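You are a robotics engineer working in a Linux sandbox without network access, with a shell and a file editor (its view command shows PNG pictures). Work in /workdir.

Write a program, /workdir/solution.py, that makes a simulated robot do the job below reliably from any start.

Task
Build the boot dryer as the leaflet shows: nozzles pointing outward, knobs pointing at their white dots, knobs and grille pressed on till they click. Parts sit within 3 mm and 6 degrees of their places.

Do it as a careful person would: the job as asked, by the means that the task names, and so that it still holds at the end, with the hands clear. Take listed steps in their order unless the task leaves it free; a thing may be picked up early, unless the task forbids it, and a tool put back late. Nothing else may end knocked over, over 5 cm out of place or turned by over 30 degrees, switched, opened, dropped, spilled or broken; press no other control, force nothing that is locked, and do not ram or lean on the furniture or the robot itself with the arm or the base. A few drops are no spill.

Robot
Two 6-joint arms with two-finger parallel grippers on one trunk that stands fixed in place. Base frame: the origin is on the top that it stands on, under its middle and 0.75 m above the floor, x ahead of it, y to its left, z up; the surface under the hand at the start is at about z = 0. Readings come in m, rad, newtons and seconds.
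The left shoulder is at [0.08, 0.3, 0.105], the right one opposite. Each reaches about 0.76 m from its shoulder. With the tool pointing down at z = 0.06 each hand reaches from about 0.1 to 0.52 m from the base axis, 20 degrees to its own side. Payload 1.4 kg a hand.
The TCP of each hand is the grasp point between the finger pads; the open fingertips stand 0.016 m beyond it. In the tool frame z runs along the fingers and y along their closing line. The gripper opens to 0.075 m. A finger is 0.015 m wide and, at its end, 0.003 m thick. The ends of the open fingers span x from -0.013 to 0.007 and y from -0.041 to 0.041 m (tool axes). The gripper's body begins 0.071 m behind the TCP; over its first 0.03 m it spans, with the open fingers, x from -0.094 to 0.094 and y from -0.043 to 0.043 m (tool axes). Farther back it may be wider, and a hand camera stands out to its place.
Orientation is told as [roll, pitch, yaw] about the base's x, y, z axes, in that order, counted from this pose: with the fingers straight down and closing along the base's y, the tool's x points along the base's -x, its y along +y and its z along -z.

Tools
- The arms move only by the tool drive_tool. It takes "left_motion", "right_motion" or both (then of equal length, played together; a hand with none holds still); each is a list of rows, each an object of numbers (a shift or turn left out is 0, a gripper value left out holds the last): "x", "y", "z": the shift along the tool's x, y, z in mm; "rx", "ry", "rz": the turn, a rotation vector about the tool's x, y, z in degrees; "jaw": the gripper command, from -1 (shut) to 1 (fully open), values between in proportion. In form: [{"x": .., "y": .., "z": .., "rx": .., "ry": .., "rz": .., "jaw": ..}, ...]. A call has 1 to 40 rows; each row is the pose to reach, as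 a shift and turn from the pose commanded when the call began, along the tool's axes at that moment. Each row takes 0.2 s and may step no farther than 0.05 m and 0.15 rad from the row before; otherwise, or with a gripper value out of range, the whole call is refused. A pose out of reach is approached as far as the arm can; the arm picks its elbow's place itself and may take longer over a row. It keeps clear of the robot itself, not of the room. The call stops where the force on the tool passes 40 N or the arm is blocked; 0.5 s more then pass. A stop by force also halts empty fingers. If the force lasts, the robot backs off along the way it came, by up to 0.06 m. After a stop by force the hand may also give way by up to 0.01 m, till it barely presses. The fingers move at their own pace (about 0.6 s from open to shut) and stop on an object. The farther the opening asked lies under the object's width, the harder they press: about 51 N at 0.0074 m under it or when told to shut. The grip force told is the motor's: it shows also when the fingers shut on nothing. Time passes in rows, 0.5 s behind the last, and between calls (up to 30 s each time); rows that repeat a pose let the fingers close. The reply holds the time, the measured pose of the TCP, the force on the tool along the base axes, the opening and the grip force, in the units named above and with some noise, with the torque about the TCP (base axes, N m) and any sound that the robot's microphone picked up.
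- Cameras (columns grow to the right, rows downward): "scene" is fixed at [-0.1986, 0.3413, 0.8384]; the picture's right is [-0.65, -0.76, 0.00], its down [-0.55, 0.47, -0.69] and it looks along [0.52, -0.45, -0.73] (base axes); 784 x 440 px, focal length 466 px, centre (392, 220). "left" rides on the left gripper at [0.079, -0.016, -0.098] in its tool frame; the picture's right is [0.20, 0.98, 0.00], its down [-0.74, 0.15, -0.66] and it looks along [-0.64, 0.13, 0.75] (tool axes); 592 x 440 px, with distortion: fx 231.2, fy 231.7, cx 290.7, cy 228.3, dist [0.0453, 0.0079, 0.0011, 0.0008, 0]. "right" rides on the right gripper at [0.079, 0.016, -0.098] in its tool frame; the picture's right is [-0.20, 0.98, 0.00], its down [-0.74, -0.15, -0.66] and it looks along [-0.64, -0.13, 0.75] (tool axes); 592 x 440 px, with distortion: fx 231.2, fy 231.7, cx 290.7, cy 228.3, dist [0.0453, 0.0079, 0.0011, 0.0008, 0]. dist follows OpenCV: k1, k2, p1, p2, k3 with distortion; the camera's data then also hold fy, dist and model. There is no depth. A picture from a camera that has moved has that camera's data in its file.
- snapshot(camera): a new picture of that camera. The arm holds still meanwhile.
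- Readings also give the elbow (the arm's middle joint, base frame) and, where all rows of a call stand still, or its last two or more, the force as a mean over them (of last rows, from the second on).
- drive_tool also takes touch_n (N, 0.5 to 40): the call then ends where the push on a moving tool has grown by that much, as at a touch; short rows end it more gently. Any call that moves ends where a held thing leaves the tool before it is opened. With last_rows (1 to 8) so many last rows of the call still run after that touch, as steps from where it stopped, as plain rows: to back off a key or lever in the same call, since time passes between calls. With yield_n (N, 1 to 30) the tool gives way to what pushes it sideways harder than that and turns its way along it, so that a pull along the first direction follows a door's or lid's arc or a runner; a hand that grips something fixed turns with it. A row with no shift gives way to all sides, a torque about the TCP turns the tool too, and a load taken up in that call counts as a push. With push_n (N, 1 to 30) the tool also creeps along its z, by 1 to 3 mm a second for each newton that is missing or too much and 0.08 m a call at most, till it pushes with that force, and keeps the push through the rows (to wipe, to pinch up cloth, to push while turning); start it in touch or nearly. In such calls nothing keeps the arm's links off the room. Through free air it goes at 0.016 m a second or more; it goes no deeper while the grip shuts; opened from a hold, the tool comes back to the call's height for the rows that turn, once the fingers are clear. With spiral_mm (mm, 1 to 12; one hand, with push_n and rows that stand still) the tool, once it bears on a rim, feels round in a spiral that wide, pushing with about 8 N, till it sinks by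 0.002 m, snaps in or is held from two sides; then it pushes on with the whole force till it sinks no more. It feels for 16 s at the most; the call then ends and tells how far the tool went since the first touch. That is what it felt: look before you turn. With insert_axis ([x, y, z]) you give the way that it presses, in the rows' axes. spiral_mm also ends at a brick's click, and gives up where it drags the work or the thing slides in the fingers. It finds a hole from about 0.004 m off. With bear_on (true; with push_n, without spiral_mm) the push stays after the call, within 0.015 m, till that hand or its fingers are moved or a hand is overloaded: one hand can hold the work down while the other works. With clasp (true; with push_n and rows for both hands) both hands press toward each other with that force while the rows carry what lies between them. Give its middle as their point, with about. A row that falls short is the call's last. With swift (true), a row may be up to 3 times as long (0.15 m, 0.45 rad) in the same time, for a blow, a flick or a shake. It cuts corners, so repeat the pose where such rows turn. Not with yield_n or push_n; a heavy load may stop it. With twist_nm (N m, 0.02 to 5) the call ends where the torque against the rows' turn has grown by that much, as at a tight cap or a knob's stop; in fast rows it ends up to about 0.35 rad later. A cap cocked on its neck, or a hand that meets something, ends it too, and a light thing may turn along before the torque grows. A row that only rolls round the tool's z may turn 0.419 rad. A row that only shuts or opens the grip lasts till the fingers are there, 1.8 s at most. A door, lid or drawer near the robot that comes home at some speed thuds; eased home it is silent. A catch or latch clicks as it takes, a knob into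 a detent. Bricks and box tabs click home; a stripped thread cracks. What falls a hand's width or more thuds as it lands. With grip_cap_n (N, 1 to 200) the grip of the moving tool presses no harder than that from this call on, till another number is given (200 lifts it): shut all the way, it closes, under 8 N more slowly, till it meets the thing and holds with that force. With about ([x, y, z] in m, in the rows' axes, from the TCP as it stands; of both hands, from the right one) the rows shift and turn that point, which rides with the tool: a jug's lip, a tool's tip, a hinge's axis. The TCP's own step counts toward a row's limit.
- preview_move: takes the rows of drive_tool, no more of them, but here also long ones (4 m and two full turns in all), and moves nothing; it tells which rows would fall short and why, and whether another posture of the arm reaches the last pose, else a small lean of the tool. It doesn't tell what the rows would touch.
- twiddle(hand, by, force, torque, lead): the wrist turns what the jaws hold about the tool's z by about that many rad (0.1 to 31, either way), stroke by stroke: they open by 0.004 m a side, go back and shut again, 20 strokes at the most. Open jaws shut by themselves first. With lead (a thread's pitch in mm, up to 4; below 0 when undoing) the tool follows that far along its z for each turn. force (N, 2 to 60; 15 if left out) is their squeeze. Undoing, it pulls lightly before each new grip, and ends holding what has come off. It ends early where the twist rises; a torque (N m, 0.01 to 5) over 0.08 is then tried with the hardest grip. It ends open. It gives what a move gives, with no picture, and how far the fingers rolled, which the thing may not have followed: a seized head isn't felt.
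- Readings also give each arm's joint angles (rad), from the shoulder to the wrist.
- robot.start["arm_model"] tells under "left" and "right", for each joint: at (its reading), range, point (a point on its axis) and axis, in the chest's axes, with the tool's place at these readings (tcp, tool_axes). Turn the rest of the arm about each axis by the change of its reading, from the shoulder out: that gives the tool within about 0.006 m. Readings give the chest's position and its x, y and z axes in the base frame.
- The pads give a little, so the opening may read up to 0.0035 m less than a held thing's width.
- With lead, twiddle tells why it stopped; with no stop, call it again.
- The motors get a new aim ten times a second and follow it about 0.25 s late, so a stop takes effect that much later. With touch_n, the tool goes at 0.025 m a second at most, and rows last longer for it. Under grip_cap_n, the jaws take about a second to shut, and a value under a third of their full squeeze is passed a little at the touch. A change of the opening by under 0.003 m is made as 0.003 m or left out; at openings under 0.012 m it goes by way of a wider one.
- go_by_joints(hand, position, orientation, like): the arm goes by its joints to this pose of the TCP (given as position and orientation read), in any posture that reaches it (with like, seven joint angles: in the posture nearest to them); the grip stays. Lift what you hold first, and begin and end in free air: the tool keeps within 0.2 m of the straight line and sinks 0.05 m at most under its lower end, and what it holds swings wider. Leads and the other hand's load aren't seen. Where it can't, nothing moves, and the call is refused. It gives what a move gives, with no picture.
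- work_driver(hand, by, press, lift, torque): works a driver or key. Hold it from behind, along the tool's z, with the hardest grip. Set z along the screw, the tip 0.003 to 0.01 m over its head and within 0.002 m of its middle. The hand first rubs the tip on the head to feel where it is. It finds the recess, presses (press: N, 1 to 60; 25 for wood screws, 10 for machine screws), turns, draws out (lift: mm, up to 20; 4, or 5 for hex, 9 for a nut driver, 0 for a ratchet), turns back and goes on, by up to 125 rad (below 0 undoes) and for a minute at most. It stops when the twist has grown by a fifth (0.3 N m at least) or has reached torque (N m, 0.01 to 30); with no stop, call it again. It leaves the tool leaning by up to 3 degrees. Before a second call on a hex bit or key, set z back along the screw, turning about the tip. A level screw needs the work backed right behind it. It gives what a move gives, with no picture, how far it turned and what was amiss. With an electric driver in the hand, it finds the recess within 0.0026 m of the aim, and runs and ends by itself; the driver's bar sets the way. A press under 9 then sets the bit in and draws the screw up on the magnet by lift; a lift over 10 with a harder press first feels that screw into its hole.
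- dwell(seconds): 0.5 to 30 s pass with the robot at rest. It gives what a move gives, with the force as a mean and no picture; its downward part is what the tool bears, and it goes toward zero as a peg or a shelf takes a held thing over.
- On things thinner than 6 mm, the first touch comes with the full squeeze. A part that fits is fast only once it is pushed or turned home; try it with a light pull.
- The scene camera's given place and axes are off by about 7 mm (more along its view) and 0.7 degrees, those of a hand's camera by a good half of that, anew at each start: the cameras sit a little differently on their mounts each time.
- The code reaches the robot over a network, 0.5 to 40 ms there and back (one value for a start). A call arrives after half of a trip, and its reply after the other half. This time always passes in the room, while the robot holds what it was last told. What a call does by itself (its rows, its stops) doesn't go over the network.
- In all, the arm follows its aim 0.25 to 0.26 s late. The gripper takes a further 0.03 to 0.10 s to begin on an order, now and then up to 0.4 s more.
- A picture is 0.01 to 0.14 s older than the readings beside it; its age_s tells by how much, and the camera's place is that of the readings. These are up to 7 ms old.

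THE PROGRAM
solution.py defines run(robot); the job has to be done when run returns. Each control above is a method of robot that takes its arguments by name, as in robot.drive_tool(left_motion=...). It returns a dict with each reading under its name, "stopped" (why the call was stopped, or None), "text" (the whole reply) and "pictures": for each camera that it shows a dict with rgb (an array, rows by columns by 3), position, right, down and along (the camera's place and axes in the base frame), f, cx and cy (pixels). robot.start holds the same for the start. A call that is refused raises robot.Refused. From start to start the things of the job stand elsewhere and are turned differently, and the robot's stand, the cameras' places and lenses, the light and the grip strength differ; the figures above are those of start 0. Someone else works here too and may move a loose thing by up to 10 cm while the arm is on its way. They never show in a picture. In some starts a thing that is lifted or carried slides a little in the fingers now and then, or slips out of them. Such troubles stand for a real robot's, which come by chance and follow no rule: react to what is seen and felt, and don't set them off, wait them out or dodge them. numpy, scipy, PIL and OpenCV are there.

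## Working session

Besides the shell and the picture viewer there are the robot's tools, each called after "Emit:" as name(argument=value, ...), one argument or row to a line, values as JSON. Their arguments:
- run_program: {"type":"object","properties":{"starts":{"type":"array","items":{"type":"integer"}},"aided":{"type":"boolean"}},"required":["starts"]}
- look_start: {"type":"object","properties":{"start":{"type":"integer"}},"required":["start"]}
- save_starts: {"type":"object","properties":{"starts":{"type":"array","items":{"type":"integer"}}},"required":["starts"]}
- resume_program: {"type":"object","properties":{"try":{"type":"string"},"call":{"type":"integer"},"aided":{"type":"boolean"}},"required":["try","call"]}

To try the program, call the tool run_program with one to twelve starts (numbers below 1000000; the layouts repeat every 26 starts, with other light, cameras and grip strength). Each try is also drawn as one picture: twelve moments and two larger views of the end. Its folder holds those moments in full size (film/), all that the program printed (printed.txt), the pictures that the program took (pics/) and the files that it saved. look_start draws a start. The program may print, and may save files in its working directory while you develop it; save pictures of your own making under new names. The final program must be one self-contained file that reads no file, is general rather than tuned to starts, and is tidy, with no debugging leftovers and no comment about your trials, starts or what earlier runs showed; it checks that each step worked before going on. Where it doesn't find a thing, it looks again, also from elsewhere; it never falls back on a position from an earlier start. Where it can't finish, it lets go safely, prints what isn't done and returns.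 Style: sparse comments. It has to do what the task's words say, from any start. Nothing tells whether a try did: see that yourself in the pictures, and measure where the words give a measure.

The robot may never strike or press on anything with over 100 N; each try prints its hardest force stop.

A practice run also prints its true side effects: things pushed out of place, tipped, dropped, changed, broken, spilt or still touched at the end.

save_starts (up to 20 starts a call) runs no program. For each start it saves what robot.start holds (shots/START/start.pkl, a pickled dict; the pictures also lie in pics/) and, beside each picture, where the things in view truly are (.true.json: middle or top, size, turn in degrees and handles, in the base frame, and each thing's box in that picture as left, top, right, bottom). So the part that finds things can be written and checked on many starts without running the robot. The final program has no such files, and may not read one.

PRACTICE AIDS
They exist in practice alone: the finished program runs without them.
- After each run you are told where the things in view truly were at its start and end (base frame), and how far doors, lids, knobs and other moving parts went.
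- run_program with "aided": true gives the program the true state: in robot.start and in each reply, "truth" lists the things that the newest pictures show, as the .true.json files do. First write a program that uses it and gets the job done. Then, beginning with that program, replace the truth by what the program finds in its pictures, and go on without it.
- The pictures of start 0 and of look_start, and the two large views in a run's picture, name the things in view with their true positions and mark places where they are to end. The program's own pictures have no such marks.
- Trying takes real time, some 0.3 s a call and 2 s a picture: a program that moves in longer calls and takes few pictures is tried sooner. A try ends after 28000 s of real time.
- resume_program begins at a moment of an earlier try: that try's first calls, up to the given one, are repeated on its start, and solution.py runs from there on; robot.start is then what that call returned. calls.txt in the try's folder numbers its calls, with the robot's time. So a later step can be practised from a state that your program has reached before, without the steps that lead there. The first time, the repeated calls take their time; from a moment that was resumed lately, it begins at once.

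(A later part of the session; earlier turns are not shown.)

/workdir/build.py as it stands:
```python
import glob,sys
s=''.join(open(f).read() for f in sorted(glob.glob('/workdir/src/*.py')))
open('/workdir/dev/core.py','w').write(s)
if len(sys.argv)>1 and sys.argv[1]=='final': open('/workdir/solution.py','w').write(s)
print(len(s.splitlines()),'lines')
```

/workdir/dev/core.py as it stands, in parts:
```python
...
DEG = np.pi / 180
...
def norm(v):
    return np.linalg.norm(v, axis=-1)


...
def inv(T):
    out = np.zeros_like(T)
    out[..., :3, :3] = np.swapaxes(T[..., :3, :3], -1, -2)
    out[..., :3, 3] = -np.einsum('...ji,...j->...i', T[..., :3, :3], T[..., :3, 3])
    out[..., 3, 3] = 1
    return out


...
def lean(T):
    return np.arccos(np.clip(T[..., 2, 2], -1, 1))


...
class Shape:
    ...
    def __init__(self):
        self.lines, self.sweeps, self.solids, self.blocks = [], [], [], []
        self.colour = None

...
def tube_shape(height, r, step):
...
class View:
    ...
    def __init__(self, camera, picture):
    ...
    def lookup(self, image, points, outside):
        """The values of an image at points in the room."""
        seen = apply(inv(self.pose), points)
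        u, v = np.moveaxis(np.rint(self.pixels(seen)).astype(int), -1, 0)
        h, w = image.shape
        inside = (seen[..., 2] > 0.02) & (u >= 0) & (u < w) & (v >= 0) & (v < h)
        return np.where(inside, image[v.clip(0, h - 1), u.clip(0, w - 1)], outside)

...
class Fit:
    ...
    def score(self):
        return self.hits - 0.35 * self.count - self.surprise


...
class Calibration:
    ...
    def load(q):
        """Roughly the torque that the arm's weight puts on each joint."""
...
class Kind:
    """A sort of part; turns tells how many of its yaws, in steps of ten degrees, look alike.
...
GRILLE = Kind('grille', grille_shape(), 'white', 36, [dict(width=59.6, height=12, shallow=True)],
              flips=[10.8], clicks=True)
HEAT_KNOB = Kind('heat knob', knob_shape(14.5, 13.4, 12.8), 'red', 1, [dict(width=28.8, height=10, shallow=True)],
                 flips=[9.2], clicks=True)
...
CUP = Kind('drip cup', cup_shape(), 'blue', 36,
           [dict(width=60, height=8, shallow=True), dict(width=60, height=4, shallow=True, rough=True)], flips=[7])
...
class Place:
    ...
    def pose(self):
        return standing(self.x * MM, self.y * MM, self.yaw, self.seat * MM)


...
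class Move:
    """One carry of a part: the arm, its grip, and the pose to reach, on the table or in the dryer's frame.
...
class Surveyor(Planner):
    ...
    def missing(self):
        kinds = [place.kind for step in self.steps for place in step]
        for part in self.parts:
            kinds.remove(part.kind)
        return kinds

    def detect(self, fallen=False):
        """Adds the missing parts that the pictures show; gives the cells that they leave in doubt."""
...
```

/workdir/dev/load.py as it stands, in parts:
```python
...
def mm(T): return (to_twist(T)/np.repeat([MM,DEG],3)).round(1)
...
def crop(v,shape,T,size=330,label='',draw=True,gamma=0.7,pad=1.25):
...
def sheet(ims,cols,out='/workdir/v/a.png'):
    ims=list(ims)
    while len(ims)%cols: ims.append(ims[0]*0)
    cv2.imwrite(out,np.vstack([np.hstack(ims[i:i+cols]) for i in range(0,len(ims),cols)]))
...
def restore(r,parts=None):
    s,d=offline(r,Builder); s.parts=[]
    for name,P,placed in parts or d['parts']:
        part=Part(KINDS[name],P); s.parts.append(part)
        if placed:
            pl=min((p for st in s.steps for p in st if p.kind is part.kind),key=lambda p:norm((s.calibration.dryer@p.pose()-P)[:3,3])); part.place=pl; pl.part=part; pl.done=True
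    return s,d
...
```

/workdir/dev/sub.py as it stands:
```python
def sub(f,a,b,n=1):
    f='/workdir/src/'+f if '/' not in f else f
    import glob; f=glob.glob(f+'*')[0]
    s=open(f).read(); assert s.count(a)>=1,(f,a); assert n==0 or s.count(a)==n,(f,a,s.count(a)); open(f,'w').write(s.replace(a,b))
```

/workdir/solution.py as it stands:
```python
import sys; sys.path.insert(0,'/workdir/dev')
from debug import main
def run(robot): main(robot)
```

```bash
cd /workdir/dev; cp -r ../src /tmp/src_backup_ctx14a; python3 - <<'EOF'
from sub import sub
sub('60',"def __init__(self, name, shape, colour, turns, holds, sides=(X,), flips=(), clicks=False, swivels=False):","def __init__(self, name, shape, colour, turns, holds, sides=(X, Z), flips=(), clicks=False, swivels=False):")
sub('60',"""TUBE = Kind('air tube', tube_shape(94.7, 19.1, 18.2), 'white', 36, [dict(width=38, height=50)], flips=[37.4, 47.4])
EXTENSION = Kind('extension', tube_shape(72, 18.8, 18.7), 'blue', 36, [dict(width=38, height=32)], flips=[26, 36])""",
"""TUBE = Kind('air tube', tube_shape(94.7, 19.1, 18.2), 'white', 36, [dict(width=38, height=50)], [X], [37.4, 47.4])
EXTENSION = Kind('extension', tube_shape(72, 18.8, 18.7), 'blue', 36, [dict(width=38, height=32)], [X], [26, 36])""")
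sub('70',"    if lean(poses[0]) > 0.3:\n        poses = [poses[0], *leanings","    if 0.3 < lean(poses[0]) < 3:\n        poses = [poses[0], *leanings")
sub('80',"elif part.kind.flips and lean(part.pose) > 0.3:","elif part.kind.flips and 0.3 < lean(part.pose) < 2.8:")
EOF
cd ..; python3 build.py; awk 'length>120' dev/core.py; cd dev; cat > t104.py <<'EOF'
from load import *
import sys
ims=[]
cases=(('038_start211',173),('038_start216',61),('038_start220',63),('038_start214',178),('038_start220',282),('038_start211',58),('038_start220',177))
h=int(sys.argv[1])
for k in (CUP,GRILLE,HEAT_KNOB): print(k.name,[mm(r).tolist() if 'mm' in globals() else r[:3,2:].round(3).tolist() for r in k.rests])
for r,first in cases[h::2]:
    d=load(r); sts=[x for x in d['states'] if x['views'] and x['views'][0]==first]
    for st in (sts[0],):
        s,_=restore(r,st['parts']); s.views=[d['views'][n] for n in st['views']]; n0=len(s.parts); miss=[k.name for k in s.missing()]
        s.detect(True); print(r,len(s.views),miss,[(p.kind.name,(p.pose[:3,3]*1000).round().tolist(),round(lean(p.pose)/DEG)) for p in s.parts[n0:]],flush=True)
        for p in s.parts[n0:]:
            vs=[v for v in s.views if v.lookup(v.free,p.pose[None,:3,3],0)[0]]
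            if vs:
                v=min(vs,key=lambda v:norm((v.pose-p.pose)[:3,3])); ims.append(crop(v,p.kind.shape,inv(v.pose)@p.pose,size=220,label=f'{r[-3:]} {p.kind.name} {lean(p.pose)/DEG:.0f}',pad=2))
pickle.dump(ims,open(f'/tmp/ims{h}.pkl','wb'))
EOF
export OMP_NUM_THREADS=1; time (python3 t104.py 0 > /tmp/o0.txt 2>&1 & python3 t104.py 1 > /tmp/o1.txt 2>&1; wait); cat /tmp/o0.txt /tmp/o1.txt; python3 -c "
from load import *
import pickle
sheet(pickle.load(open('/tmp/ims0.pkl','rb'))+pickle.load(open('/tmp/ims1.pkl','rb')),5)"
```

```text
2487 lines
            moves.append(Move(score[best] * hold.liking, part, hand, hold, grips[best], targets[best], spot=spots[best]))
drip cup [[0.0, 0.0, 0.0, 0.0, 0.0, 0.0], [-7.0, 0.0, 29.4, 0.0, 90.0, 0.0], [-0.0, 0.0, 14.0, 0.0, 180.0, 0.0]]
grille [[0.0, 0.0, 0.0, 0.0, 0.0, 0.0], [-10.8, 0.0, 29.3, 0.0, 90.0, 0.0], [-0.0, 0.0, 21.6, 0.0, 180.0, 0.0]]
heat knob [[0.0, 0.0, 0.0, 0.0, 0.0, 0.0], [-9.2, 0.0, 14.2, 0.0, 90.0, 0.0], [-0.0, 0.0, 18.5, 0.0, 180.0, 0.0]]
038_start211 3 ['grille', 'timer knob'] [('grille', [338.0, 166.0, 19.0], 42), ('timer knob', [138.0, -73.0, 16.0], 84)]
038_start220 3 ['filter'] [('filter', [243.0, 140.0, 24.0], 89)]
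038_start220 10 ['filter', 'drip cup'] [('drip cup', [279.0, -579.0, 13.0], 179)]
038_start220 3 ['filter', 'drip cup'] [('drip cup', [280.0, -578.0, 15.0], 178)]
drip cup [[0.0, 0.0, 0.0, 0.0, 0.0, 0.0], [-7.0, 0.0, 29.4, 0.0, 90.0, 0.0], [-0.0, 0.0, 14.0, 0.0, 180.0, 0.0]]
grille [[0.0, 0.0, 0.0, 0.0, 0.0, 0.0], [-10.8, 0.0, 29.3, 0.0, 90.0, 0.0], [-0.0, 0.0, 21.6, 0.0, 180.0, 0.0]]
heat knob [[0.0, 0.0, 0.0, 0.0, 0.0, 0.0], [-9.2, 0.0, 14.2, 0.0, 90.0, 0.0], [-0.0, 0.0, 18.5, 0.0, 180.0, 0.0]]
038_start216 3 ['cedar block', 'filter'] []
038_start214 10 ['drip cup'] [('drip cup', [203.0, -423.0, 29.0], 90)]
038_start211 3 ['grille'] [('grille', [355.0, 216.0, 22.0], 178)]
real	1m56.231s
user	3m18.209s
sys	0m3.868s
```

View /workdir/dev/v/a.png

```text
The path /workdir/dev/v/a.png does not exist. Please provide a valid path.
```

```bash
cd /workdir/dev; grep -n "def sheet" -A8 load.py; ls -t /workdir/v | head -3
```

```text
31:def sheet(ims,cols,out='/workdir/v/a.png'):
32-    ims=list(ims)
33-    while len(ims)%cols: ims.append(ims[0]*0)
34-    cv2.imwrite(out,np.vstack([np.hstack(ims[i:i+cols]) for i in range(0,len(ims),cols)]))
35-PAL=np.array([(120,170,200),(0,0,0),(255,255,255),(255,0,0),(0,200,0),(0,140,255),(40,60,130),(0,0,255),(255,0,255),(128,128,128)],'u1')
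36-def up(v,im): return im[::-1,::-1].copy() if v.camera!='scene' else cv2.resize(im,(592,440))
37-NAMES={'boot nozzle':BOOT,'shoe nozzle':SHOE,'long air tube':TUBE,'short extension tube':EXTENSION,'drip cup':CUP,'cedar scent block':CEDAR,'dryer air filter':FILTER,'dryer intake grille':GRILLE}
38-def truth(start):
39-    out=[]; D=None
a.png
b.png
o1.txt
```

View /workdir/v/a.png

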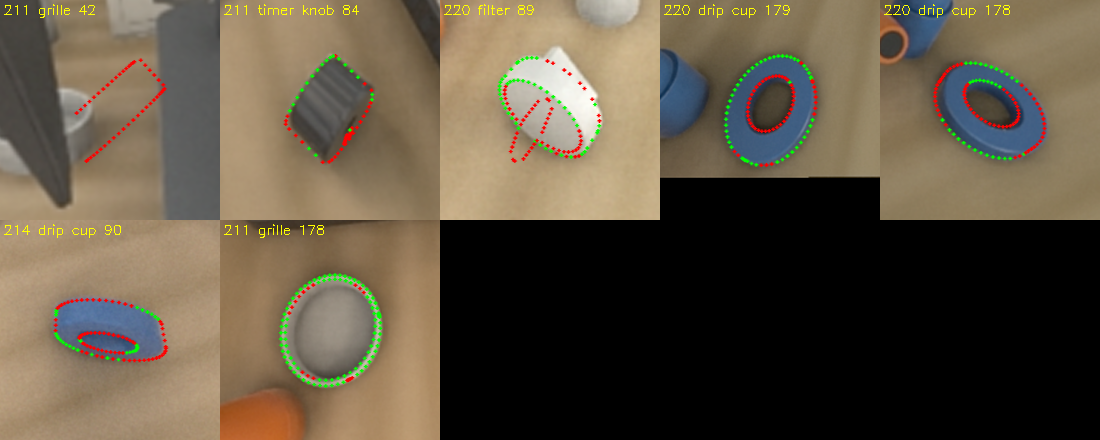

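```bash
cd /workdir/dev; python3 - <<'EOF'
from sub import sub
sub('65',"""            best = score.argmax()
            moves.append(Move(score[best] * hold.liking, part, hand, hold, grips[best], targets[best], spot=spots[best]))""",
"""            k = score.argmax()
            moves.append(Move(score[k] * hold.liking, part, hand, hold, grips[k], targets[k], spot=spots[k]))""")
EOF
cd ..; python3 build.py; awk 'length>120' dev/core.py; cat dev/t63.py | head -40; cd dev; export OMP_NUM_THREADS=1; time (timeout 280 python3 t63.py 24 > /tmp/o0.txt 2>&1 & timeout 280 python3 t63.py 2 > /tmp/o1.txt 2>&1; wait); tail -c 1500 /tmp/o0.txt; tail -c 1500 /tmp/o1.txt
```

```text
2487 lines
from load import *
from t14 import simulate
import os
Arm.reaches=lambda self,tool,gap: True
Ls=sorted(int(f[:-4]) for f in os.listdir('layouts'))
for L in (Ls[int(sys.argv[1][1]):: 2] if sys.argv[1][0]=='h' else map(int,sys.argv[1:])):
    r,parts=pickle.load(open(f'layouts/{L}.pkl','rb')); s,d=restore(r,parts); simulate(s,str(L))
24: ceR12 fiL18 grR0 heR36 tiR6 drR0 drL0 drL-6 drR0 aiR12 aiL12 aiR12 aiL18 exL30 exR30 boR30[80] boL@60[20] boL@66 boR>12 boR42 shR36 shR30(6) 49s
2: ceL30 fiL>0 fiL0 grL12 heR12 tiR12 drL0 drL0 drR0 drR-6 aiR12 aiL12 aiL12 aiR12 exR24 exL24 boL>-36 boL42[-60] boR@54 boR>6 boL42 shL>12 shL30 shR24 95s
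real	1m40.485s
user	2m34.822s
sys	0m0.594s
```

Emit:
run_program(
  starts=[246,247,248,249,250,251,252,253,254,255],
)

```text
start 246: the program ran to its end; ended at 1285 s after 880 calls; force stops 0; side effects: none; picture: runs/044_start246/film.png
truly, at the start (base frame, m): boot dryer base middle [0.301, -0.188, 0.042], turned -96.0 degrees; dryer air filter middle [0.162, 0.02, 0.014], turned 40.0 degrees; cedar scent block middle [0.417, -0.65, 0.023], turned 20.0 degrees; drip cup middle [0.618, 0.076, 0.007], turned 154.0 degrees; long air tube middle [0.452, 0.129, 0.048], turned -57.0 degrees; shoe nozzle middle [0.333, 0.102, 0.04], turned -135.0 degrees; drip cup middle [0.141, -0.492, 0.007], turned -74.0 degrees; long air tube middle [0.483, -0.16, 0.048], turned -93.0 degrees; shoe nozzle middle [0.339, -0.513, 0.04], turned 176.0 degrees; drip cup middle [0.129, 0.201, 0.007], turned 89.0 degrees; long air tube middle [0.238, 0.058, 0.048], turned -39.0 degrees; short extension tube middle [0.536, 0.068, 0.036], turned 118.0 degrees; boot nozzle middle [0.357, 0.217, 0.048], turned -126.0 degrees; drip cup middle [0.189, -0.638, 0.007], turned -154.0 degrees; long air tube middle [0.643, -0.551, 0.048], turned 13.0 degrees; short extension tube middle [0.347, -0.569, 0.036], turned -92.0 degrees
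truly, at the end (base frame, m): boot dryer base middle [0.301, -0.188, 0.042], turned -96.0 degrees; cedar scent block middle [0.397, -0.198, 0.051], turned 84.0 degrees; drip cup middle [0.378, -0.11, 0.057], turned 58.0 degrees; long air tube middle [0.242, -0.095, 0.111], turned 177.0 degrees; shoe nozzle middle [0.223, -0.274, 0.179], turned -96.0 degrees; drip cup middle [0.223, -0.265, 0.057], turned -50.0 degrees; long air tube middle [0.359, -0.28, 0.111], turned -84.0 degrees; shoe nozzle middle [0.243, -0.085, 0.179], turned 85.0 degrees; drip cup middle [0.243, -0.095, 0.057], turned 133.0 degrees; long air tube middle [0.378, -0.11, 0.111], turned -25.0 degrees; short extension tube middle [0.377, -0.111, 0.175], turned 81.0 degrees; boot nozzle middle [0.379, -0.096, 0.238], turned 84.0 degrees; drip cup middle [0.358, -0.28, 0.057], turned -121.0 degrees; long air tube middle [0.224, -0.264, 0.111], turned 30.0 degrees; short extension tube middle [0.359, -0.28, 0.175], turned -15.0 degrees; boot nozzle middle [0.358, -0.294, 0.238], turned -94.0 degrees
truly, parts that move: small spray bottle trigger turns from 0 (shut) to 20 (open) degrees: -0 at the start, -0 to -0 on the way, -0 at the end
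176 pics 1534 s; 6 events: 348:unseen timer knob in inspect #58|492:replan drip cup|504:unseen drip cup in approach #82|881:off boot z-0 a40|912:F ot get round the boot nozzle@g|1106:off shoe z1 a-39
yaws [1.0, 1.6, 0.5, 2.8, 1.3, 1.2]

start 247: the program ran to its end; ended at 1386 s after 941 calls; force stops 0; side effects: none; picture: runs/044_start247/film.png
truly, at the start (base frame, m): boot dryer base middle [0.29, -0.218, 0.042], turned -99.0 degrees; dryer air filter middle [0.256, 0.007, 0.014], turned 82.0 degrees; cedar scent block middle [0.543, -0.532, 0.023], turned 89.0 degrees; drip cup middle [0.381, 0.135, 0.007], turned -91.0 degrees; long air tube middle [0.48, -0.075, 0.048], turned 11.0 degrees; shoe nozzle middle [0.467, 0.063, 0.04], turned 16.0 degrees; drip cup middle [0.122, -0.577, 0.007], turned -15.0 degrees; long air tube middle [0.478, -0.322, 0.048], turned -56.0 degrees; shoe nozzle middle [0.422, -0.503, 0.04], turned -166.0 degrees; drip cup middle [0.247, 0.113, 0.007], turned -59.0 degrees; long air tube middle [0.304, 0.205, 0.048], turned 164.0 degrees; short extension tube middle [0.154, 0.232, 0.036], turned -35.0 degrees; boot nozzle middle [0.478, 0.148, 0.048], turned 179.0 degrees; drip cup middle [0.191, -0.711, 0.007], turned -92.0 degrees; long air tube middle [0.387, -0.662, 0.048], turned 90.0 degrees; short extension tube middle [0.625, -0.576, 0.036], turned -122.0 degrees
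truly, at the end (base frame, m): boot dryer base middle [0.29, -0.218, 0.042], turned -99.0 degrees; cedar scent block middle [0.386, -0.233, 0.051], turned 80.0 degrees; drip cup middle [0.236, -0.124, 0.057], turned 80.0 degrees; long air tube middle [0.21, -0.292, 0.111], turned 10.0 degrees; shoe nozzle middle [0.237, -0.114, 0.179], turned 81.0 degrees; drip cup middle [0.37, -0.145, 0.057], turned 6.0 degrees; long air tube middle [0.345, -0.312, 0.111], turned -75.0 degrees; shoe nozzle middle [0.208, -0.302, 0.179], turned -99.0 degrees; drip cup middle [0.344, -0.313, 0.057], turned -70.0 degrees; long air tube middle [0.235, -0.124, 0.111], turned 95.0 degrees; short extension tube middle [0.369, -0.145, 0.175], turned 157.0 degrees; boot nozzle middle [0.371, -0.131, 0.238], turned 82.0 degrees; drip cup middle [0.21, -0.293, 0.057], turned -71.0 degrees; long air tube middle [0.37, -0.145, 0.111], turned 132.0 degrees; short extension tube middle [0.345, -0.313, 0.175], turned 176.0 degrees; boot nozzle middle [0.343, -0.327, 0.238], turned -98.0 degrees
truly, parts that move: small spray bottle trigger turns from 0 (shut) to 20 (open) degrees: -0 at the start, -0 to -0 on the way, -0 at the end
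178 pics 1718 s; 5 events: 991:off boot z-0 a61|1021:off boot z-2 a21|1205:off shoe z1 a-62|1250:off shoe z1 a-12|1284:STOP  the arm was blocked; the commanded pose
yaws [2.1, 0.9, 0.4, 1.4, 0.8, 0.5]

start 248: the program ran to its end; ended at 1194 s after 824 calls; force stops 0; side effects: none; picture: runs/044_start248/film.png
truly, at the start (base frame, m): boot dryer base middle [0.34, -0.091, 0.042], turned -92.0 degrees; dryer air filter middle [0.43, 0.12, 0.014], turned 98.0 degrees; cedar scent block middle [0.444, -0.304, 0.023], turned -102.0 degrees; drip cup middle [0.131, 0.109, 0.007], turned -144.0 degrees; long air tube middle [0.538, 0.159, 0.048], turned -168.0 degrees; shoe nozzle middle [0.251, 0.19, 0.04], turned -147.0 degrees; drip cup middle [0.102, -0.6, 0.007], turned 179.0 degrees; long air tube middle [0.537, -0.489, 0.048], turned 132.0 degrees; shoe nozzle middle [0.405, -0.416, 0.04], turned 137.0 degrees; drip cup middle [0.214, 0.324, 0.007], turned 177.0 degrees; long air tube middle [0.479, 0.272, 0.048], turned 52.0 degrees; short extension tube middle [0.351, 0.208, 0.036], turned 117.0 degrees; boot nozzle middle [0.317, 0.323, 0.048], turned -168.0 degrees; drip cup middle [0.188, -0.577, 0.007], turned -76.0 degrees; long air tube middle [0.589, -0.401, 0.048], turned -144.0 degrees; short extension tube middle [0.423, -0.507, 0.036], turned -124.0 degrees
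truly, at the end (base frame, m): boot dryer base middle [0.34, -0.091, 0.042], turned -92.0 degrees; cedar scent block middle [0.436, -0.095, 0.051], turned -92.0 degrees; drip cup middle [0.405, -0.179, 0.057], turned -47.0 degrees; long air tube middle [0.411, -0.008, 0.111], turned -150.0 degrees; shoe nozzle middle [0.275, 0.009, 0.179], turned 88.0 degrees; drip cup middle [0.412, -0.008, 0.057], turned -54.0 degrees; long air tube middle [0.405, -0.178, 0.111], turned 122.0 degrees; shoe nozzle middle [0.268, -0.183, 0.179], turned -92.0 degrees; drip cup middle [0.275, -0.003, 0.057], turned -116.0 degrees; long air tube middle [0.275, -0.002, 0.111], turned -40.0 degrees; short extension tube middle [0.411, -0.008, 0.175], turned 24.0 degrees; boot nozzle middle [0.412, 0.006, 0.238], turned 89.0 degrees; drip cup middle [0.268, -0.173, 0.057], turned -79.0 degrees; long air tube middle [0.268, -0.173, 0.111], turned -146.0 degrees; short extension tube middle [0.405, -0.178, 0.175], turned -178.0 degrees; boot nozzle middle [0.404, -0.192, 0.238], turned -91.0 degrees
159 pics 1424 s; 1 events: 915:off boot z0 a70
yaws [0.2, -0.3, 0.9, 1.0, 0.7, 0.7]

start 249: the program ran to its end; ended at 1308 s after 1522 calls; force stops 0; side effects: none; picture: runs/044_start249/film.png
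truly, at the start (base frame, m): boot dryer base middle [0.246, -0.007, 0.042], turned -84.0 degrees; dryer air filter middle [0.441, 0.292, 0.014], turned -62.0 degrees; cedar scent block middle [-0.017, -0.281, 0.023], turned 131.0 degrees; drip cup middle [-0.051, 0.192, 0.007], turned -34.0 degrees; long air tube middle [0.512, 0.261, 0.048], turned -12.0 degrees; shoe nozzle middle [0.265, 0.329, 0.04], turned 83.0 degrees; drip cup middle [0.376, -0.313, 0.007], turned -93.0 degrees; long air tube middle [0.359, -0.198, 0.048], turned 105.0 degrees; shoe nozzle middle [0.222, -0.354, 0.04], turned 31.0 degrees; drip cup middle [0.133, 0.399, 0.007], turned 91.0 degrees; long air tube middle [0.346, 0.201, 0.048], turned -35.0 degrees; short extension tube middle [0.149, 0.312, 0.036], turned -124.0 degrees; boot nozzle middle [0.405, 0.439, 0.048], turned 36.0 degrees; drip cup middle [0.251, -0.44, 0.007], turned 91.0 degrees; long air tube middle [0.477, -0.329, 0.048], turned 132.0 degrees; short extension tube middle [0.187, -0.262, 0.036], turned 166.0 degrees
truly, at the end (base frame, m): boot dryer base middle [0.246, -0.007, 0.042], turned -84.0 degrees; cedar scent block middle [0.342, 0.002, 0.051], turned -85.0 degrees; drip cup middle [0.186, -0.098, 0.057], turned -178.0 degrees; long air tube middle [0.186, -0.099, 0.111], turned -6.0 degrees; shoe nozzle middle [0.168, 0.081, 0.179], turned 95.0 degrees; drip cup middle [0.321, -0.086, 0.057], turned -58.0 degrees; long air tube middle [0.321, -0.086, 0.111], turned 111.0 degrees; shoe nozzle middle [0.187, -0.109, 0.179], turned -85.0 degrees; drip cup middle [0.305, 0.084, 0.057], turned 97.0 degrees; long air tube middle [0.305, 0.084, 0.111], turned -29.0 degrees; short extension tube middle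 [0.305, 0.085, 0.175], turned -178.0 degrees; boot nozzle middle [0.323, -0.1, 0.238], turned -84.0 degrees; drip cup middle [0.17, 0.071, 0.057], turned 166.0 degrees; long air tube middle [0.169, 0.071, 0.111], turned 168.0 degrees; short extension tube middle [0.321, -0.085, 0.175], turned -98.0 degrees; boot nozzle middle [0.303, 0.099, 0.238], turned 97.0 degrees
175 pics 1522 s; 3 events: 224:F ot get round the cedar block@g|1286:unseen boot nozzle in inspect #170|1288:unseen boot nozzle in inspect #171
yaws [1.2, 1.0, 1.2, 0.4, -0.6, 0.4]

start 250: the program ran to its end; ended at 936 s after 431 calls; force stops 0; side effects: none; picture: runs/044_start250/film.png
truly, at the start (base frame, m): boot dryer base middle [0.341, -0.088, 0.042], turned -81.0 degrees; dryer air filter middle [0.013, 0.124, 0.014], turned 104.0 degrees; cedar scent block middle [0.379, -0.599, 0.023], turned 148.0 degrees; drip cup middle [0.109, 0.024, 0.007], turned -93.0 degrees; long air tube middle [0.554, 0.193, 0.048], turned -32.0 degrees; shoe nozzle middle [0.259, 0.186, 0.04], turned 124.0 degrees; drip cup middle [0.426, -0.51, 0.007], turned 69.0 degrees; long air tube middle [0.447, -0.345, 0.048], turned -100.0 degrees; shoe nozzle middle [0.308, -0.352, 0.04], turned 129.0 degrees; drip cup middle [0.158, 0.216, 0.007], turned 30.0 degrees; long air tube middle [0.412, 0.237, 0.048], turned -169.0 degrees; short extension tube middle [0.335, 0.35, 0.036], turned 35.0 degrees; boot nozzle middle [0.412, 0.384, 0.048], turned -5.0 degrees; long air tube middle [0.337, -0.476, 0.048], turned 102.0 degrees; short extension tube middle [0.609, -0.331, 0.036], turned -150.0 degrees; dryer intake grille middle [0.417, 0.154, 0.011], turned -148.0 degrees
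truly, at the end (base frame, m): boot dryer base middle [0.341, -0.088, 0.042], turned -81.0 degrees; dryer air filter middle [0.371, -0.083, 0.052], turned 101.0 degrees; cedar scent block middle [0.436, -0.073, 0.051], turned -81.0 degrees; drip cup middle [0.109, 0.024, 0.007], turned -93.0 degrees; long air tube middle [0.554, 0.193, 0.048], turned -32.0 degrees; drip cup middle [0.426, -0.51, 0.007], turned 69.0 degrees; long air tube middle [0.447, -0.345, 0.048], turned -100.0 degrees; shoe nozzle middle [0.308, -0.352, 0.04], turned 129.0 degrees; long air tube middle [0.412, 0.237, 0.048], turned -169.0 degrees; short extension tube middle [0.335, 0.35, 0.036], turned 35.0 degrees; boot nozzle middle [0.412, 0.384, 0.048], turned -5.0 degrees; drip cup middle [0.164, -0.409, 0.007], turned 16.0 degrees; long air tube middle [0.337, -0.476, 0.048], turned 102.0 degrees; short extension tube middle [0.609, -0.331, 0.036], turned -150.0 degrees; boot nozzle middle [0.289, -0.576, 0.048], turned 112.0 degrees; dryer intake grille middle [0.417, 0.154, 0.011], turned -148.0 degrees
truly, parts that move: small spray bottle trigger turns from 0 (shut) to 20 (open) degrees: -0 at the start, -0 to -0 on the way, -0 at the end
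Stopped because no filter is to be had
Not properly fitted: filter, grille, heat knob, timer knob, drip cup, drip cup, drip cup, drip cup, air tube, air tube, air tube, air tube, extension, extension, boot nozzle, boot nozzle, shoe nozzle, shoe nozzle
141 pics 1140 s; 27 events: 220:STOP  the held thing left the tool; the comma|225:lose filter in feel|225:F r slipped out of the fingers@enter|259:unseen filter in approach #43|259:lose filter in approach|260:replan filter|489:lose filter in grasp|489:F he grip on the filter missed@g|526
yaws []

start 251: the program ran to its end; ended at 1267 s after 862 calls; force stops 0; side effects: none; picture: runs/044_start251/film.png
truly, at the start (base frame, m): boot dryer base middle [0.287, -0.252, 0.042], turned -81.0 degrees; dryer air filter middle [0.054, -0.127, 0.014], turned -50.0 degrees; cedar scent block middle [0.434, -0.695, 0.023], turned -40.0 degrees; drip cup middle [0.352, 0.218, 0.007], turned -134.0 degrees; long air tube middle [0.195, 0.058, 0.048], turned -97.0 degrees; shoe nozzle middle [0.421, 0.021, 0.04], turned -107.0 degrees; drip cup middle [0.608, -0.576, 0.007], turned 4.0 degrees; long air tube middle [0.473, -0.495, 0.048], turned 67.0 degrees; shoe nozzle middle [0.366, -0.472, 0.04], turned -6.0 degrees; drip cup middle [0.458, 0.254, 0.007], turned -73.0 degrees; long air tube middle [0.389, 0.096, 0.048], turned -174.0 degrees; short extension tube middle [0.436, -0.057, 0.036], turned -79.0 degrees; boot nozzle middle [0.254, 0.193, 0.048], turned 96.0 degrees; drip cup middle [0.304, -0.708, 0.007], turned 52.0 degrees; long air tube middle [0.255, -0.526, 0.048], turned 56.0 degrees; short extension tube middle [0.468, -0.392, 0.036], turned 84.0 degrees
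truly, at the end (base frame, m): boot dryer base middle [0.287, -0.252, 0.042], turned -81.0 degrees; cedar scent block middle [0.383, -0.237, 0.051], turned 98.0 degrees; drip cup middle [0.341, -0.157, 0.057], turned -176.0 degrees; long air tube middle [0.206, -0.178, 0.111], turned -88.0 degrees; shoe nozzle middle [0.205, -0.168, 0.179], turned 99.0 degrees; drip cup middle [0.367, -0.325, 0.057], turned 43.0 degrees; long air tube middle [0.233, -0.346, 0.111], turned 69.0 degrees; shoe nozzle middle [0.234, -0.356, 0.179], turned -82.0 degrees; drip cup middle [0.207, -0.178, 0.057], turned -174.0 degrees; long air tube middle [0.367, -0.325, 0.111], turned 52.0 degrees; short extension tube middle [0.341, -0.158, 0.175], turned -146.0 degrees; boot nozzle middle [0.369, -0.339, 0.238], turned -82.0 degrees; drip cup middle [0.233, -0.346, 0.057], turned 61.0 degrees; long air tube middle [0.341, -0.157, 0.111], turned 65.0 degrees; short extension tube middle [0.367, -0.325, 0.175], turned 127.0 degrees; boot nozzle middle [0.339, -0.144, 0.238], turned 98.0 degrees
178 pics 1612 s; 8 events: 220:unseen filter in approach #36|220:lose filter in approach|223:replan filter|409:unseen timer knob in inspect #63|906:off boot z-1 a40|985:off boot z-0 a-61|1085:off shoe z-0 a30|1208:off shoe z6 a1
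yaws [1.1, 0.1, -0.9, -1.1, 2.9, 0.6]

start 252: the program ran to its end; ended at 1281 s after 884 calls; force stops 0; side effects: none; picture: runs/044_start252/film.png
truly, at the start (base frame, m): boot dryer base middle [0.308, 0.089, 0.042], turned -87.0 degrees; dryer air filter middle [0.428, 0.348, 0.014], turned -26.0 degrees; cedar scent block middle [0.439, -0.379, 0.023], turned -169.0 degrees; long air tube middle [0.281, 0.61, 0.048], turned -29.0 degrees; shoe nozzle middle [0.316, 0.432, 0.04], turned 71.0 degrees; drip cup middle [0.13, -0.155, 0.007], turned -63.0 degrees; long air tube middle [0.56, -0.188, 0.048], turned -125.0 degrees; shoe nozzle middle [0.455, -0.246, 0.04], turned 108.0 degrees; drip cup middle [0.153, 0.546, 0.007], turned 85.0 degrees; long air tube middle [0.556, 0.414, 0.048], turned 117.0 degrees; short extension tube middle [0.362, 0.538, 0.036], turned -32.0 degrees; boot nozzle middle [0.451, 0.483, 0.048], turned 6.0 degrees; drip cup middle [0.302, -0.302, 0.007], turned 173.0 degrees; long air tube middle [0.627, -0.271, 0.048], turned 167.0 degrees; short extension tube middle [0.482, 0.024, 0.036], turned -105.0 degrees; boot nozzle middle [0.365, -0.397, 0.048], turned 80.0 degrees
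truly, at the end (base frame, m): boot dryer base middle [0.308, 0.089, 0.042], turned -87.0 degrees; cedar scent block middle [0.406, 0.095, 0.051], turned -87.0 degrees; drip cup middle [0.372, 0.177, 0.057], turned -10.0 degrees; long air tube middle [0.245, 0.0, 0.111], turned 125.0 degrees; shoe nozzle middle [0.246, -0.01, 0.179], turned -86.0 degrees; drip cup middle [0.381, 0.008, 0.057], turned 120.0 degrees; long air tube middle [0.381, 0.008, 0.111], turned -92.0 degrees; shoe nozzle middle [0.235, 0.181, 0.179], turned 93.0 degrees; drip cup middle [0.235, 0.17, 0.057], turned 159.0 degrees; long air tube middle [0.372, 0.177, 0.111], turned 129.0 degrees; short extension tube middle [0.381, 0.008, 0.175], turned -79.0 degrees; boot nozzle middle [0.372, 0.191, 0.238], turned 92.0 degrees; drip cup middle [0.245, 0.0, 0.057], turned -174.0 degrees; long air tube middle [0.236, 0.17, 0.111], turned -160.0 degrees; short extension tube middle [0.372, 0.177, 0.175], turned -83.0 degrees; boot nozzle middle [0.381, -0.005, 0.238], turned -87.0 degrees
170 pics 1530 s; 7 events: 140:unseen cedar block in approach #30|356:unseen timer knob in inspect #57|364:unseen timer knob in inspect #58|961:off boot z0 a-80|1007:off boot z-1 a-21
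yaws [1.3, 1.3, -0.8, 0.3, -1.2, 1.5]

start 253: the program ran to its end; ended at 1201 s after 818 calls; force stops 0; side effects: none; picture: runs/044_start253/film.png
truly, at the start (base frame, m): boot dryer base middle [0.299, 0.093, 0.042], turned -98.0 degrees; dryer air filter middle [0.36, 0.566, 0.014], turned -88.0 degrees; cedar scent block middle [0.169, -0.131, 0.023], turned -100.0 degrees; drip cup middle [0.569, 0.388, 0.007], turned 152.0 degrees; long air tube middle [0.478, 0.414, 0.048], turned 2.0 degrees; shoe nozzle middle [0.362, 0.454, 0.04], turned -89.0 degrees; drip cup middle [0.229, -0.268, 0.007], turned 33.0 degrees; long air tube middle [0.448, -0.293, 0.048], turned 131.0 degrees; shoe nozzle middle [0.319, -0.185, 0.04], turned -53.0 degrees; drip cup middle [0.09, 0.521, 0.007], turned -90.0 degrees; long air tube middle [0.603, 0.482, 0.048], turned -53.0 degrees; boot nozzle middle [0.286, 0.383, 0.048], turned -90.0 degrees; long air tube middle [0.098, -0.121, 0.048], turned -33.0 degrees; short extension tube middle [0.313, -0.289, 0.036], turned 178.0 degrees; boot nozzle middle [0.496, -0.374, 0.048], turned -22.0 degrees; dryer intake grille middle [0.301, 0.301, 0.011], turned -92.0 degrees
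truly, at the end (base frame, m): boot dryer base middle [0.299, 0.093, 0.042], turned -98.0 degrees; cedar scent block middle [0.395, 0.08, 0.051], turned -98.0 degrees; drip cup middle [0.377, 0.168, 0.057], turned 145.0 degrees; long air tube middle [0.378, 0.168, 0.111], turned 19.0 degrees; shoe nozzle middle [0.218, 0.007, 0.179], turned -98.0 degrees; drip cup middle [0.22, 0.017, 0.057], turned 86.0 degrees; long air tube middle [0.22, 0.017, 0.111], turned 154.0 degrees; shoe nozzle middle [0.245, 0.197, 0.179], turned 82.0 degrees; drip cup middle [0.242, 0.186, 0.057], turned -97.0 degrees; long air tube middle [0.355, 0.0, 0.111], turned -151.0 degrees; short extension tube middle [0.378, 0.168, 0.175], turned -86.0 degrees; boot nozzle middle [0.381, 0.183, 0.238], turned 82.0 degrees; drip cup middle [0.355, -0.001, 0.057], turned 50.0 degrees; long air tube middle [0.243, 0.186, 0.111], turned -60.0 degrees; short extension tube middle [0.355, -0.001, 0.175], turned -180.0 degrees; boot nozzle middle [0.353, -0.015, 0.238], turned -98.0 degrees
165 pics 1438 s; 2 events: 506:replan drip cup|920:off boot z-1 a-50
yaws [2.0, 0.9, -0.9, -0.0, 0.1, -0.1]

start 254: the program ran to its end; ended at 1402 s after 931 calls; force stops 0; side effects: none; picture: runs/044_start254/film.png
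truly, at the start (base frame, m): boot dryer base middle [0.314, -0.082, 0.042], turned -93.0 degrees; dryer air filter middle [0.37, 0.132, 0.014], turned 91.0 degrees; cedar scent block middle [0.239, -0.356, 0.023], turned -85.0 degrees; drip cup middle [0.177, 0.3, 0.007], turned -122.0 degrees; long air tube middle [0.261, 0.281, 0.048], turned 8.0 degrees; shoe nozzle middle [0.341, 0.27, 0.04], turned -118.0 degrees; drip cup middle [0.163, -0.278, 0.007], turned -65.0 degrees; long air tube middle [0.467, -0.326, 0.048], turned 159.0 degrees; shoe nozzle middle [0.358, -0.33, 0.04], turned 5.0 degrees; drip cup middle [0.293, 0.396, 0.007], turned 169.0 degrees; long air tube middle [0.481, -0.053, 0.048], turned -112.0 degrees; short extension tube middle [0.433, 0.37, 0.036], turned 59.0 degrees; boot nozzle middle [0.424, 0.232, 0.048], turned 49.0 degrees; drip cup middle [0.5, -0.408, 0.007], turned 62.0 degrees; long air tube middle [0.305, -0.548, 0.048], turned -124.0 degrees; short extension tube middle [0.625, -0.323, 0.036], turned -27.0 degrees
truly, at the end (base frame, m): boot dryer base middle [0.314, -0.082, 0.042], turned -93.0 degrees; cedar scent block middle [0.411, -0.087, 0.051], turned 86.0 degrees; long air tube middle [0.251, 0.007, 0.111], turned -95.0 degrees; drip cup middle [0.242, -0.164, 0.057], turned 92.0 degrees; long air tube middle [0.378, -0.17, 0.111], turned 157.0 degrees; shoe nozzle middle [0.241, -0.174, 0.179], turned -93.0 degrees; drip cup middle [0.251, 0.007, 0.057], turned 166.0 degrees; long air tube middle [0.242, -0.163, 0.111], turned -114.0 degrees; drip cup middle [0.378, -0.17, 0.057], turned 69.0 degrees; short extension tube middle [0.379, -0.17, 0.175], turned -69.0 degrees; boot nozzle middle [0.378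, -0.185, 0.238], turned -93.0 degrees; dryer intake grille middle [0.344, -0.083, 0.061], turned -121.0 degrees; small spray bottle trigger middle [0.39, 0.629, 0.18], turned to -0.0 degrees (shut 0.0, open 20.0); small spray bottle middle [0.4, 0.6, 0.112], turned -70.0 degrees
truly, parts that move: small spray bottle trigger turns from 0 (shut) to 20 (open) degrees: -0 at the start, -0 to -0 on the way, -0 at the end
192 pics 1671 s; 8 events: 424:unseen timer knob in inspect #63|430:unseen timer knob in inspect #64|432:unseen timer knob in inspect #65|955:off boot z-1 a90|986:F ot get round the boot nozzle@g|1023:off boot z-1 a30|1097:F ot get round the boot nozzle@g|1222:F ot get round the shoe no
yaws [2.2, 0.0, -0.6, 0.5, 0.2, 0.8]

start 255: the program ran to its end; ended at 1144 s after 802 calls; force stops 0; side effects: none; picture: runs/044_start255/film.png
truly, at the start (base frame, m): boot dryer base middle [0.285, -0.133, 0.042], turned -80.0 degrees; drip cup middle [0.215, 0.22, 0.007], turned -110.0 degrees; long air tube middle [0.454, 0.087, 0.048], turned 17.0 degrees; shoe nozzle middle [0.342, 0.204, 0.04], turned 4.0 degrees; drip cup middle [0.091, -0.467, 0.007], turned 164.0 degrees; long air tube middle [0.475, -0.356, 0.048], turned -6.0 degrees; shoe nozzle middle [0.252, -0.416, 0.04], turned -127.0 degrees; drip cup middle [0.287, 0.385, 0.007], turned 133.0 degrees; long air tube middle [0.538, 0.272, 0.048], turned -75.0 degrees; short extension tube middle [0.471, 0.008, 0.036], turned -51.0 degrees; boot nozzle middle [0.376, 0.262, 0.048], turned -4.0 degrees; drip cup middle [0.376, -0.455, 0.007], turned -171.0 degrees; long air tube middle [0.342, -0.378, 0.048], turned -29.0 degrees; short extension tube middle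 [0.545, -0.374, 0.036], turned -43.0 degrees; boot nozzle middle [0.367, -0.561, 0.048], turned -70.0 degrees; dryer intake grille middle [0.298, 0.105, 0.011], turned -126.0 degrees
truly, at the end (base frame, m): boot dryer base middle [0.285, -0.133, 0.042], turned -80.0 degrees; cedar scent block middle [0.38, -0.117, 0.051], turned -80.0 degrees; shoe nozzle middle [0.235, -0.24, 0.179], turned -80.0 degrees; drip cup middle [0.232, -0.229, 0.057], turned -175.0 degrees; long air tube middle [0.233, -0.229, 0.111], turned 4.0 degrees; shoe nozzle middle [0.2, -0.052, 0.179], turned 101.0 degrees; drip cup middle [0.336, -0.037, 0.057], turned 154.0 degrees; long air tube middle [0.336, -0.038, 0.111], turned 175.0 degrees; short extension tube middle [0.336, -0.037, 0.175], turned -11.0 degrees; boot nozzle middle [0.334, -0.023, 0.238], turned 100.0 degrees; drip cup middle [0.367, -0.206, 0.057], turned -161.0 degrees; long air tube middle [0.367, -0.205, 0.111], turned -27.0 degrees; short extension tube middle [0.367, -0.206, 0.175], turned -66.0 degrees; boot nozzle middle [0.369, -0.22, 0.238], turned -80.0 degrees; dryer intake grille middle [0.314, -0.128, 0.061], turned 175.0 degrees; dryer timer knob middle [0.194, -0.15, 0.059], turned -82.0 degrees
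truly, parts that move: small spray bottle trigger turns from 0 (shut) to 20 (open) degrees: -0 at the start, -0 to -0 on the way, -0 at the end
162 pics 1346 s; 3 events: 133:F the arm was held up@look_round|851:off boot z-1 a60|889:off boot z-1 a10
yaws [0.8, -0.4, 1.0, -1.4, 1.1, -0.6]
```

```bash
cd /workdir; grep -n "" runs/044_start250/debug.txt | sed -n '/CARRY filter/,$p' | cut -c1-230 | head -120
```

```text
37:189s CARRY filter left place from [ 12. 123.] to [30.  0.] yaw -90 tilt 24 w 6 score 74 keep 17 wall 216
38:    measure 35 approach filter [-0.5  0.7  0.6 -0.  -0.1 -0.5] 0.85 120
39:    measure 36 approach filter [-0.1 -0.3 -0.4  0.  -0.  -0.1] 0.85 117
40:      settle True [-1.  -0.3  0.5] [-0. -0.  0.]
41:      settle True [-0.5  0.5  0.3] [-0.1 -0.  -0. ]
42:    grasp gap -1.1 force 54.3
43:    held 37 True [ 0.   0.1  0.1 -0.  -0.2 -0.1] 0.86 79
44:    held 38 True [-0.2 -0.   0.1  0.   0.2 -0. ] 0.87 79
45:    sight 38 left True [-0.8  0.5  0.   0.2  0.1  0.1] 0.6 261
46:!! 220:STOP  the held thing left the tool; the comma
47:      text ['stopped in row 3 (left hand): the held thing left the tool; the commanded pose is now the measured one']
48:      settle True [ 0.3 -0.4 -0.8] [-0.1  0.1 -0. ]
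49:!! 225:lose filter in feel
50:!! 225:F r slipped out of the fingers@enter
51:241s detect: missing [] doubtful 9785 views [40, 41, 42] [('filter', [373.0, -62.0, 81.0], 164)]
52:241s CARRY filter left relay from [373. -62.] to [  27. -122.] yaw -97 tilt -120 w 48 score 36 keep 17 wall 281
53:    measure 43 approach filter NONE 0.27 66
54:!! 259:unseen filter in approach #43
55:!! 259:lose filter in approach
56:!! 260:replan filter
57:275s detect: missing ['filter'] doubtful 12895 views [45, 46, 47] []
58:292s detect: missing ['filter'] doubtful 5701 views [45, 46, 47, 48, 49, 50] []
59:311s detect: missing ['filter'] doubtful 3739 views [45, 46, 47, 48, 49, 50, 51, 52, 53] []
60:329s detect: missing ['filter'] doubtful 1954 views [45, 46, 47, 48, 49, 50, 51, 52, 53, 54, 55, 56] []
61:348s detect: missing ['filter'] doubtful 1450 views [45, 46, 47, 48, 49, 50, 51, 52, 53, 54, 55, 56, 57, 58, 59] []
62:391s detect: missing ['filter'] doubtful 3292 views [60, 61, 62, 63, 64, 65, 66, 67, 68, 69] []
63:411s detect: missing ['filter'] doubtful 1856 views [60, 61, 62, 63, 64, 65, 66, 67, 68, 69, 70, 71, 72] []
64:430s detect: missing ['filter'] doubtful 1249 views [60, 61, 62, 63, 64, 65, 66, 67, 68, 69, 70, 71, 72, 73, 74, 75] []
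65:452s detect: missing [] doubtful 772 views [60, 61, 62, 63, 64, 65, 66, 67, 68, 69, 70, 71, 72, 73, 74, 75, 76, 77, 78] [('filter', [352.0, -95.0, 75.0], 161)]
66:452s CARRY filter right relay from [352. -95.] to [ 72. -96.] yaw -74 tilt -114 w 48 score 34 keep 17 wall 474
67:    measure 80 approach filter [ 1.6 -3.4 -0.2 -3.9 -1.7 -2. ] 0.36 63
68:    measure 81 approach filter [-0.4  1.6  1.8  0.3  0.5  0.2] 0.37 56
69:      settle True [-1.6  0.9 -0.5] [ 0.1 -0.2  0.2]
70:      settle False [-1.7  1.4 -0.4] [ 0.1 -0.   0.1]
71:!! 489:lose filter in grasp
72:!! 489:F he grip on the filter missed@g
73:507s detect: missing [] doubtful 11302 views [83, 84, 85] [('filter', [349.0, -93.0, 81.0], 148)]
74:507s CARRY filter left relay from [349. -93.] to [168. 115.] yaw -11 tilt 126 w 48 score 41 keep 17 wall 521
75:    measure 86 approach filter [ 17.4 -18.1 -10.3  -6.9 -14.   -2. ] 0.36 58
76:!! 526:replan filter
77:526s CARRY filter right relay from [375. -87.] to [ 148. -125.] yaw -80 tilt -90 w 48 score 37 keep 17 wall 535
78:    measure 88 approach filter [-10.    7.1  15.5   3.7  10.5   3.2] 0.37 71
79:!! 538:replan filter
80:538s CARRY filter left relay from [356. -89.] to [175. 112.] yaw -5 tilt 120 w 48 score 37 keep 17 wall 547
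81:    measure 90 approach filter [ 13.4 -18.2  -6.2 -12.8  -8.9  -4.5] 0.38 51
82:!! 552:replan filter
83:552s CARRY filter left relay from [376. -81.] to [ 117. -117.] yaw -67 tilt 114 w 48 score 29 keep 17 wall 560
84:    measure 92 approach filter [ 0.  -3.5 -1.1  0.5  1.   0. ] 0.46 44
85:    measure 93 approach filter [ 1.2 -2.  -1.3 -0.2 -0.7  0. ] 0.42 43
86:      settle False [-0.5 -0.4 -1.5] [ 0.2 -0.2 -0. ]
87:      settle True [ 1.2 -0.1  0.2] [ 0.1 -0.1 -0.1]
88:!! 574:lose filter in grasp
89:!! 574:F he grip on the filter missed@g
90:589s detect: missing [] doubtful 12424 views [95, 96, 97] [('filter', [362.0, -69.0, 78.0], 145)]
91:589s CARRY filter left relay from [362. -69.] to [186.  91.] yaw 99 tilt -120 w 48 score 35 keep 17 wall 610
92:    measure 98 approach filter [-0.8 -5.9  4.5  2.  16.2 -3.1] 0.39 68
93:!! 614:replan filter
94:614s CARRY filter left relay from [363. -73.] to [ 147. -123.] yaw -91 tilt 108 w 48 score 30 keep 17 wall 628
95:    measure 100 approach filter [ -6.6 -15.7  -3.7  -7.1   7.2  -1. ] 0.42 50
96:!! 624:replan filter
97:!! 624:lose filter in advance
98:670s detect: missing [] doubtful 11375 views [102, 103, 104] [('filter', [371.0, -54.0, 80.0], 159)]
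99:670s CARRY filter left relay from [371. -54.] to [  59. -113.] yaw 103 tilt -126 w 48 score 36 keep 17 wall 922
100:    measure 106 approach filter NONE 0.23 71
101:!! 700:unseen filter in approach #106
102:!! 700:lose filter in approach
103:!! 701:replan filter
104:712s detect: missing [] doubtful 12045 views [108, 109, 110] [('filter', [363.0, -68.0, 79.0], 135)]
105:712s CARRY filter right relay from [363. -68.] to [106. 126.] yaw 78 tilt 138 w 48 score 39 keep 17 wall 960
106:    measure 111 approach filter [ 25.4  -1.3  -7.3  -3.4 -22.    6.3] 0.39 51
107:!! 736:replan filter
108:736s CARRY filter left relay from [357. -92.] to [107. -43.] yaw -146 tilt 114 w 48 score 31 keep 17 wall 975
109:    measure 113 approach filter [  4.3  -4.6   0.3 -19.7  -3.9  -1.2] 0.48 46
110:!! 750:replan filter
111:750s CARRY filter right relay from [361. -96.] to [132. -69.] yaw -17 tilt 114 w 48 score 28 keep 17 wall 992
112:    measure 115 approach filter [ 4.3 -2.   0.9 -1.3 -6.2  1. ] 0.51 44
113:    measure 116 approach filter [ 0.1 -2.7  0.6 -0.1  0.2  0.2] 0.45 43
114:      settle False [-4.8 -1.1 -4.9] [ 0.8 -0.8  0.1]
115:      settle False [-5.1 -1.3 -5.1] [ 0.8 -0.8  0.2]
116:!! 779:F did not get round the filter@g
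117:779s CARRY filter left relay from [366. -98.] to [160. -78.] yaw -157 tilt -84 w 48 score 25 keep 17 wall 1010
118:    measure 118 approach filter [  8.8  -0.1  12.5   1.7 -13.4 -12.7] 0.4 59
119:!! 793:replan filter
120:!! 793:lose filter in advance
121:812s detect: missing [] doubtful 11418 views [120, 121, 122] [('filter', [373.0, -62.0, 82.0], 171)]
122:812s CARRY filter right relay from [373. -62.] to [ 145. -174.] yaw -162 tilt -126 w 48 score 36 keep 17 wall 1068
123:    measure 124 approach filter NONE 0.3 70
124:!! 834:unseen filter in approach #124
125:!! 834:lose filter in approach
126:!! 835:replan filter
127:852s detect: missing ['filter'] doubtful 12588 views [126, 127, 128] []
128:870s detect: missing ['filter'] doubtful 5317 views [126, 127, 128, 129, 130, 131] []
129:888s detect: missing ['filter'] doubtful 3793 views [126, 127, 128, 129, 130, 131, 132, 133, 134] []
130:911s detect: missing ['filter'] doubtful 1846 views [126, 127, 128, 129, 130, 131, 132, 133, 134, 135, 136, 137] []
131:932s detect: missing ['filter'] doubtful 1140 views [126, 127, 128, 129, 130, 131, 132, 133, 134, 135, 136, 137, 138, 139, 140] []
```

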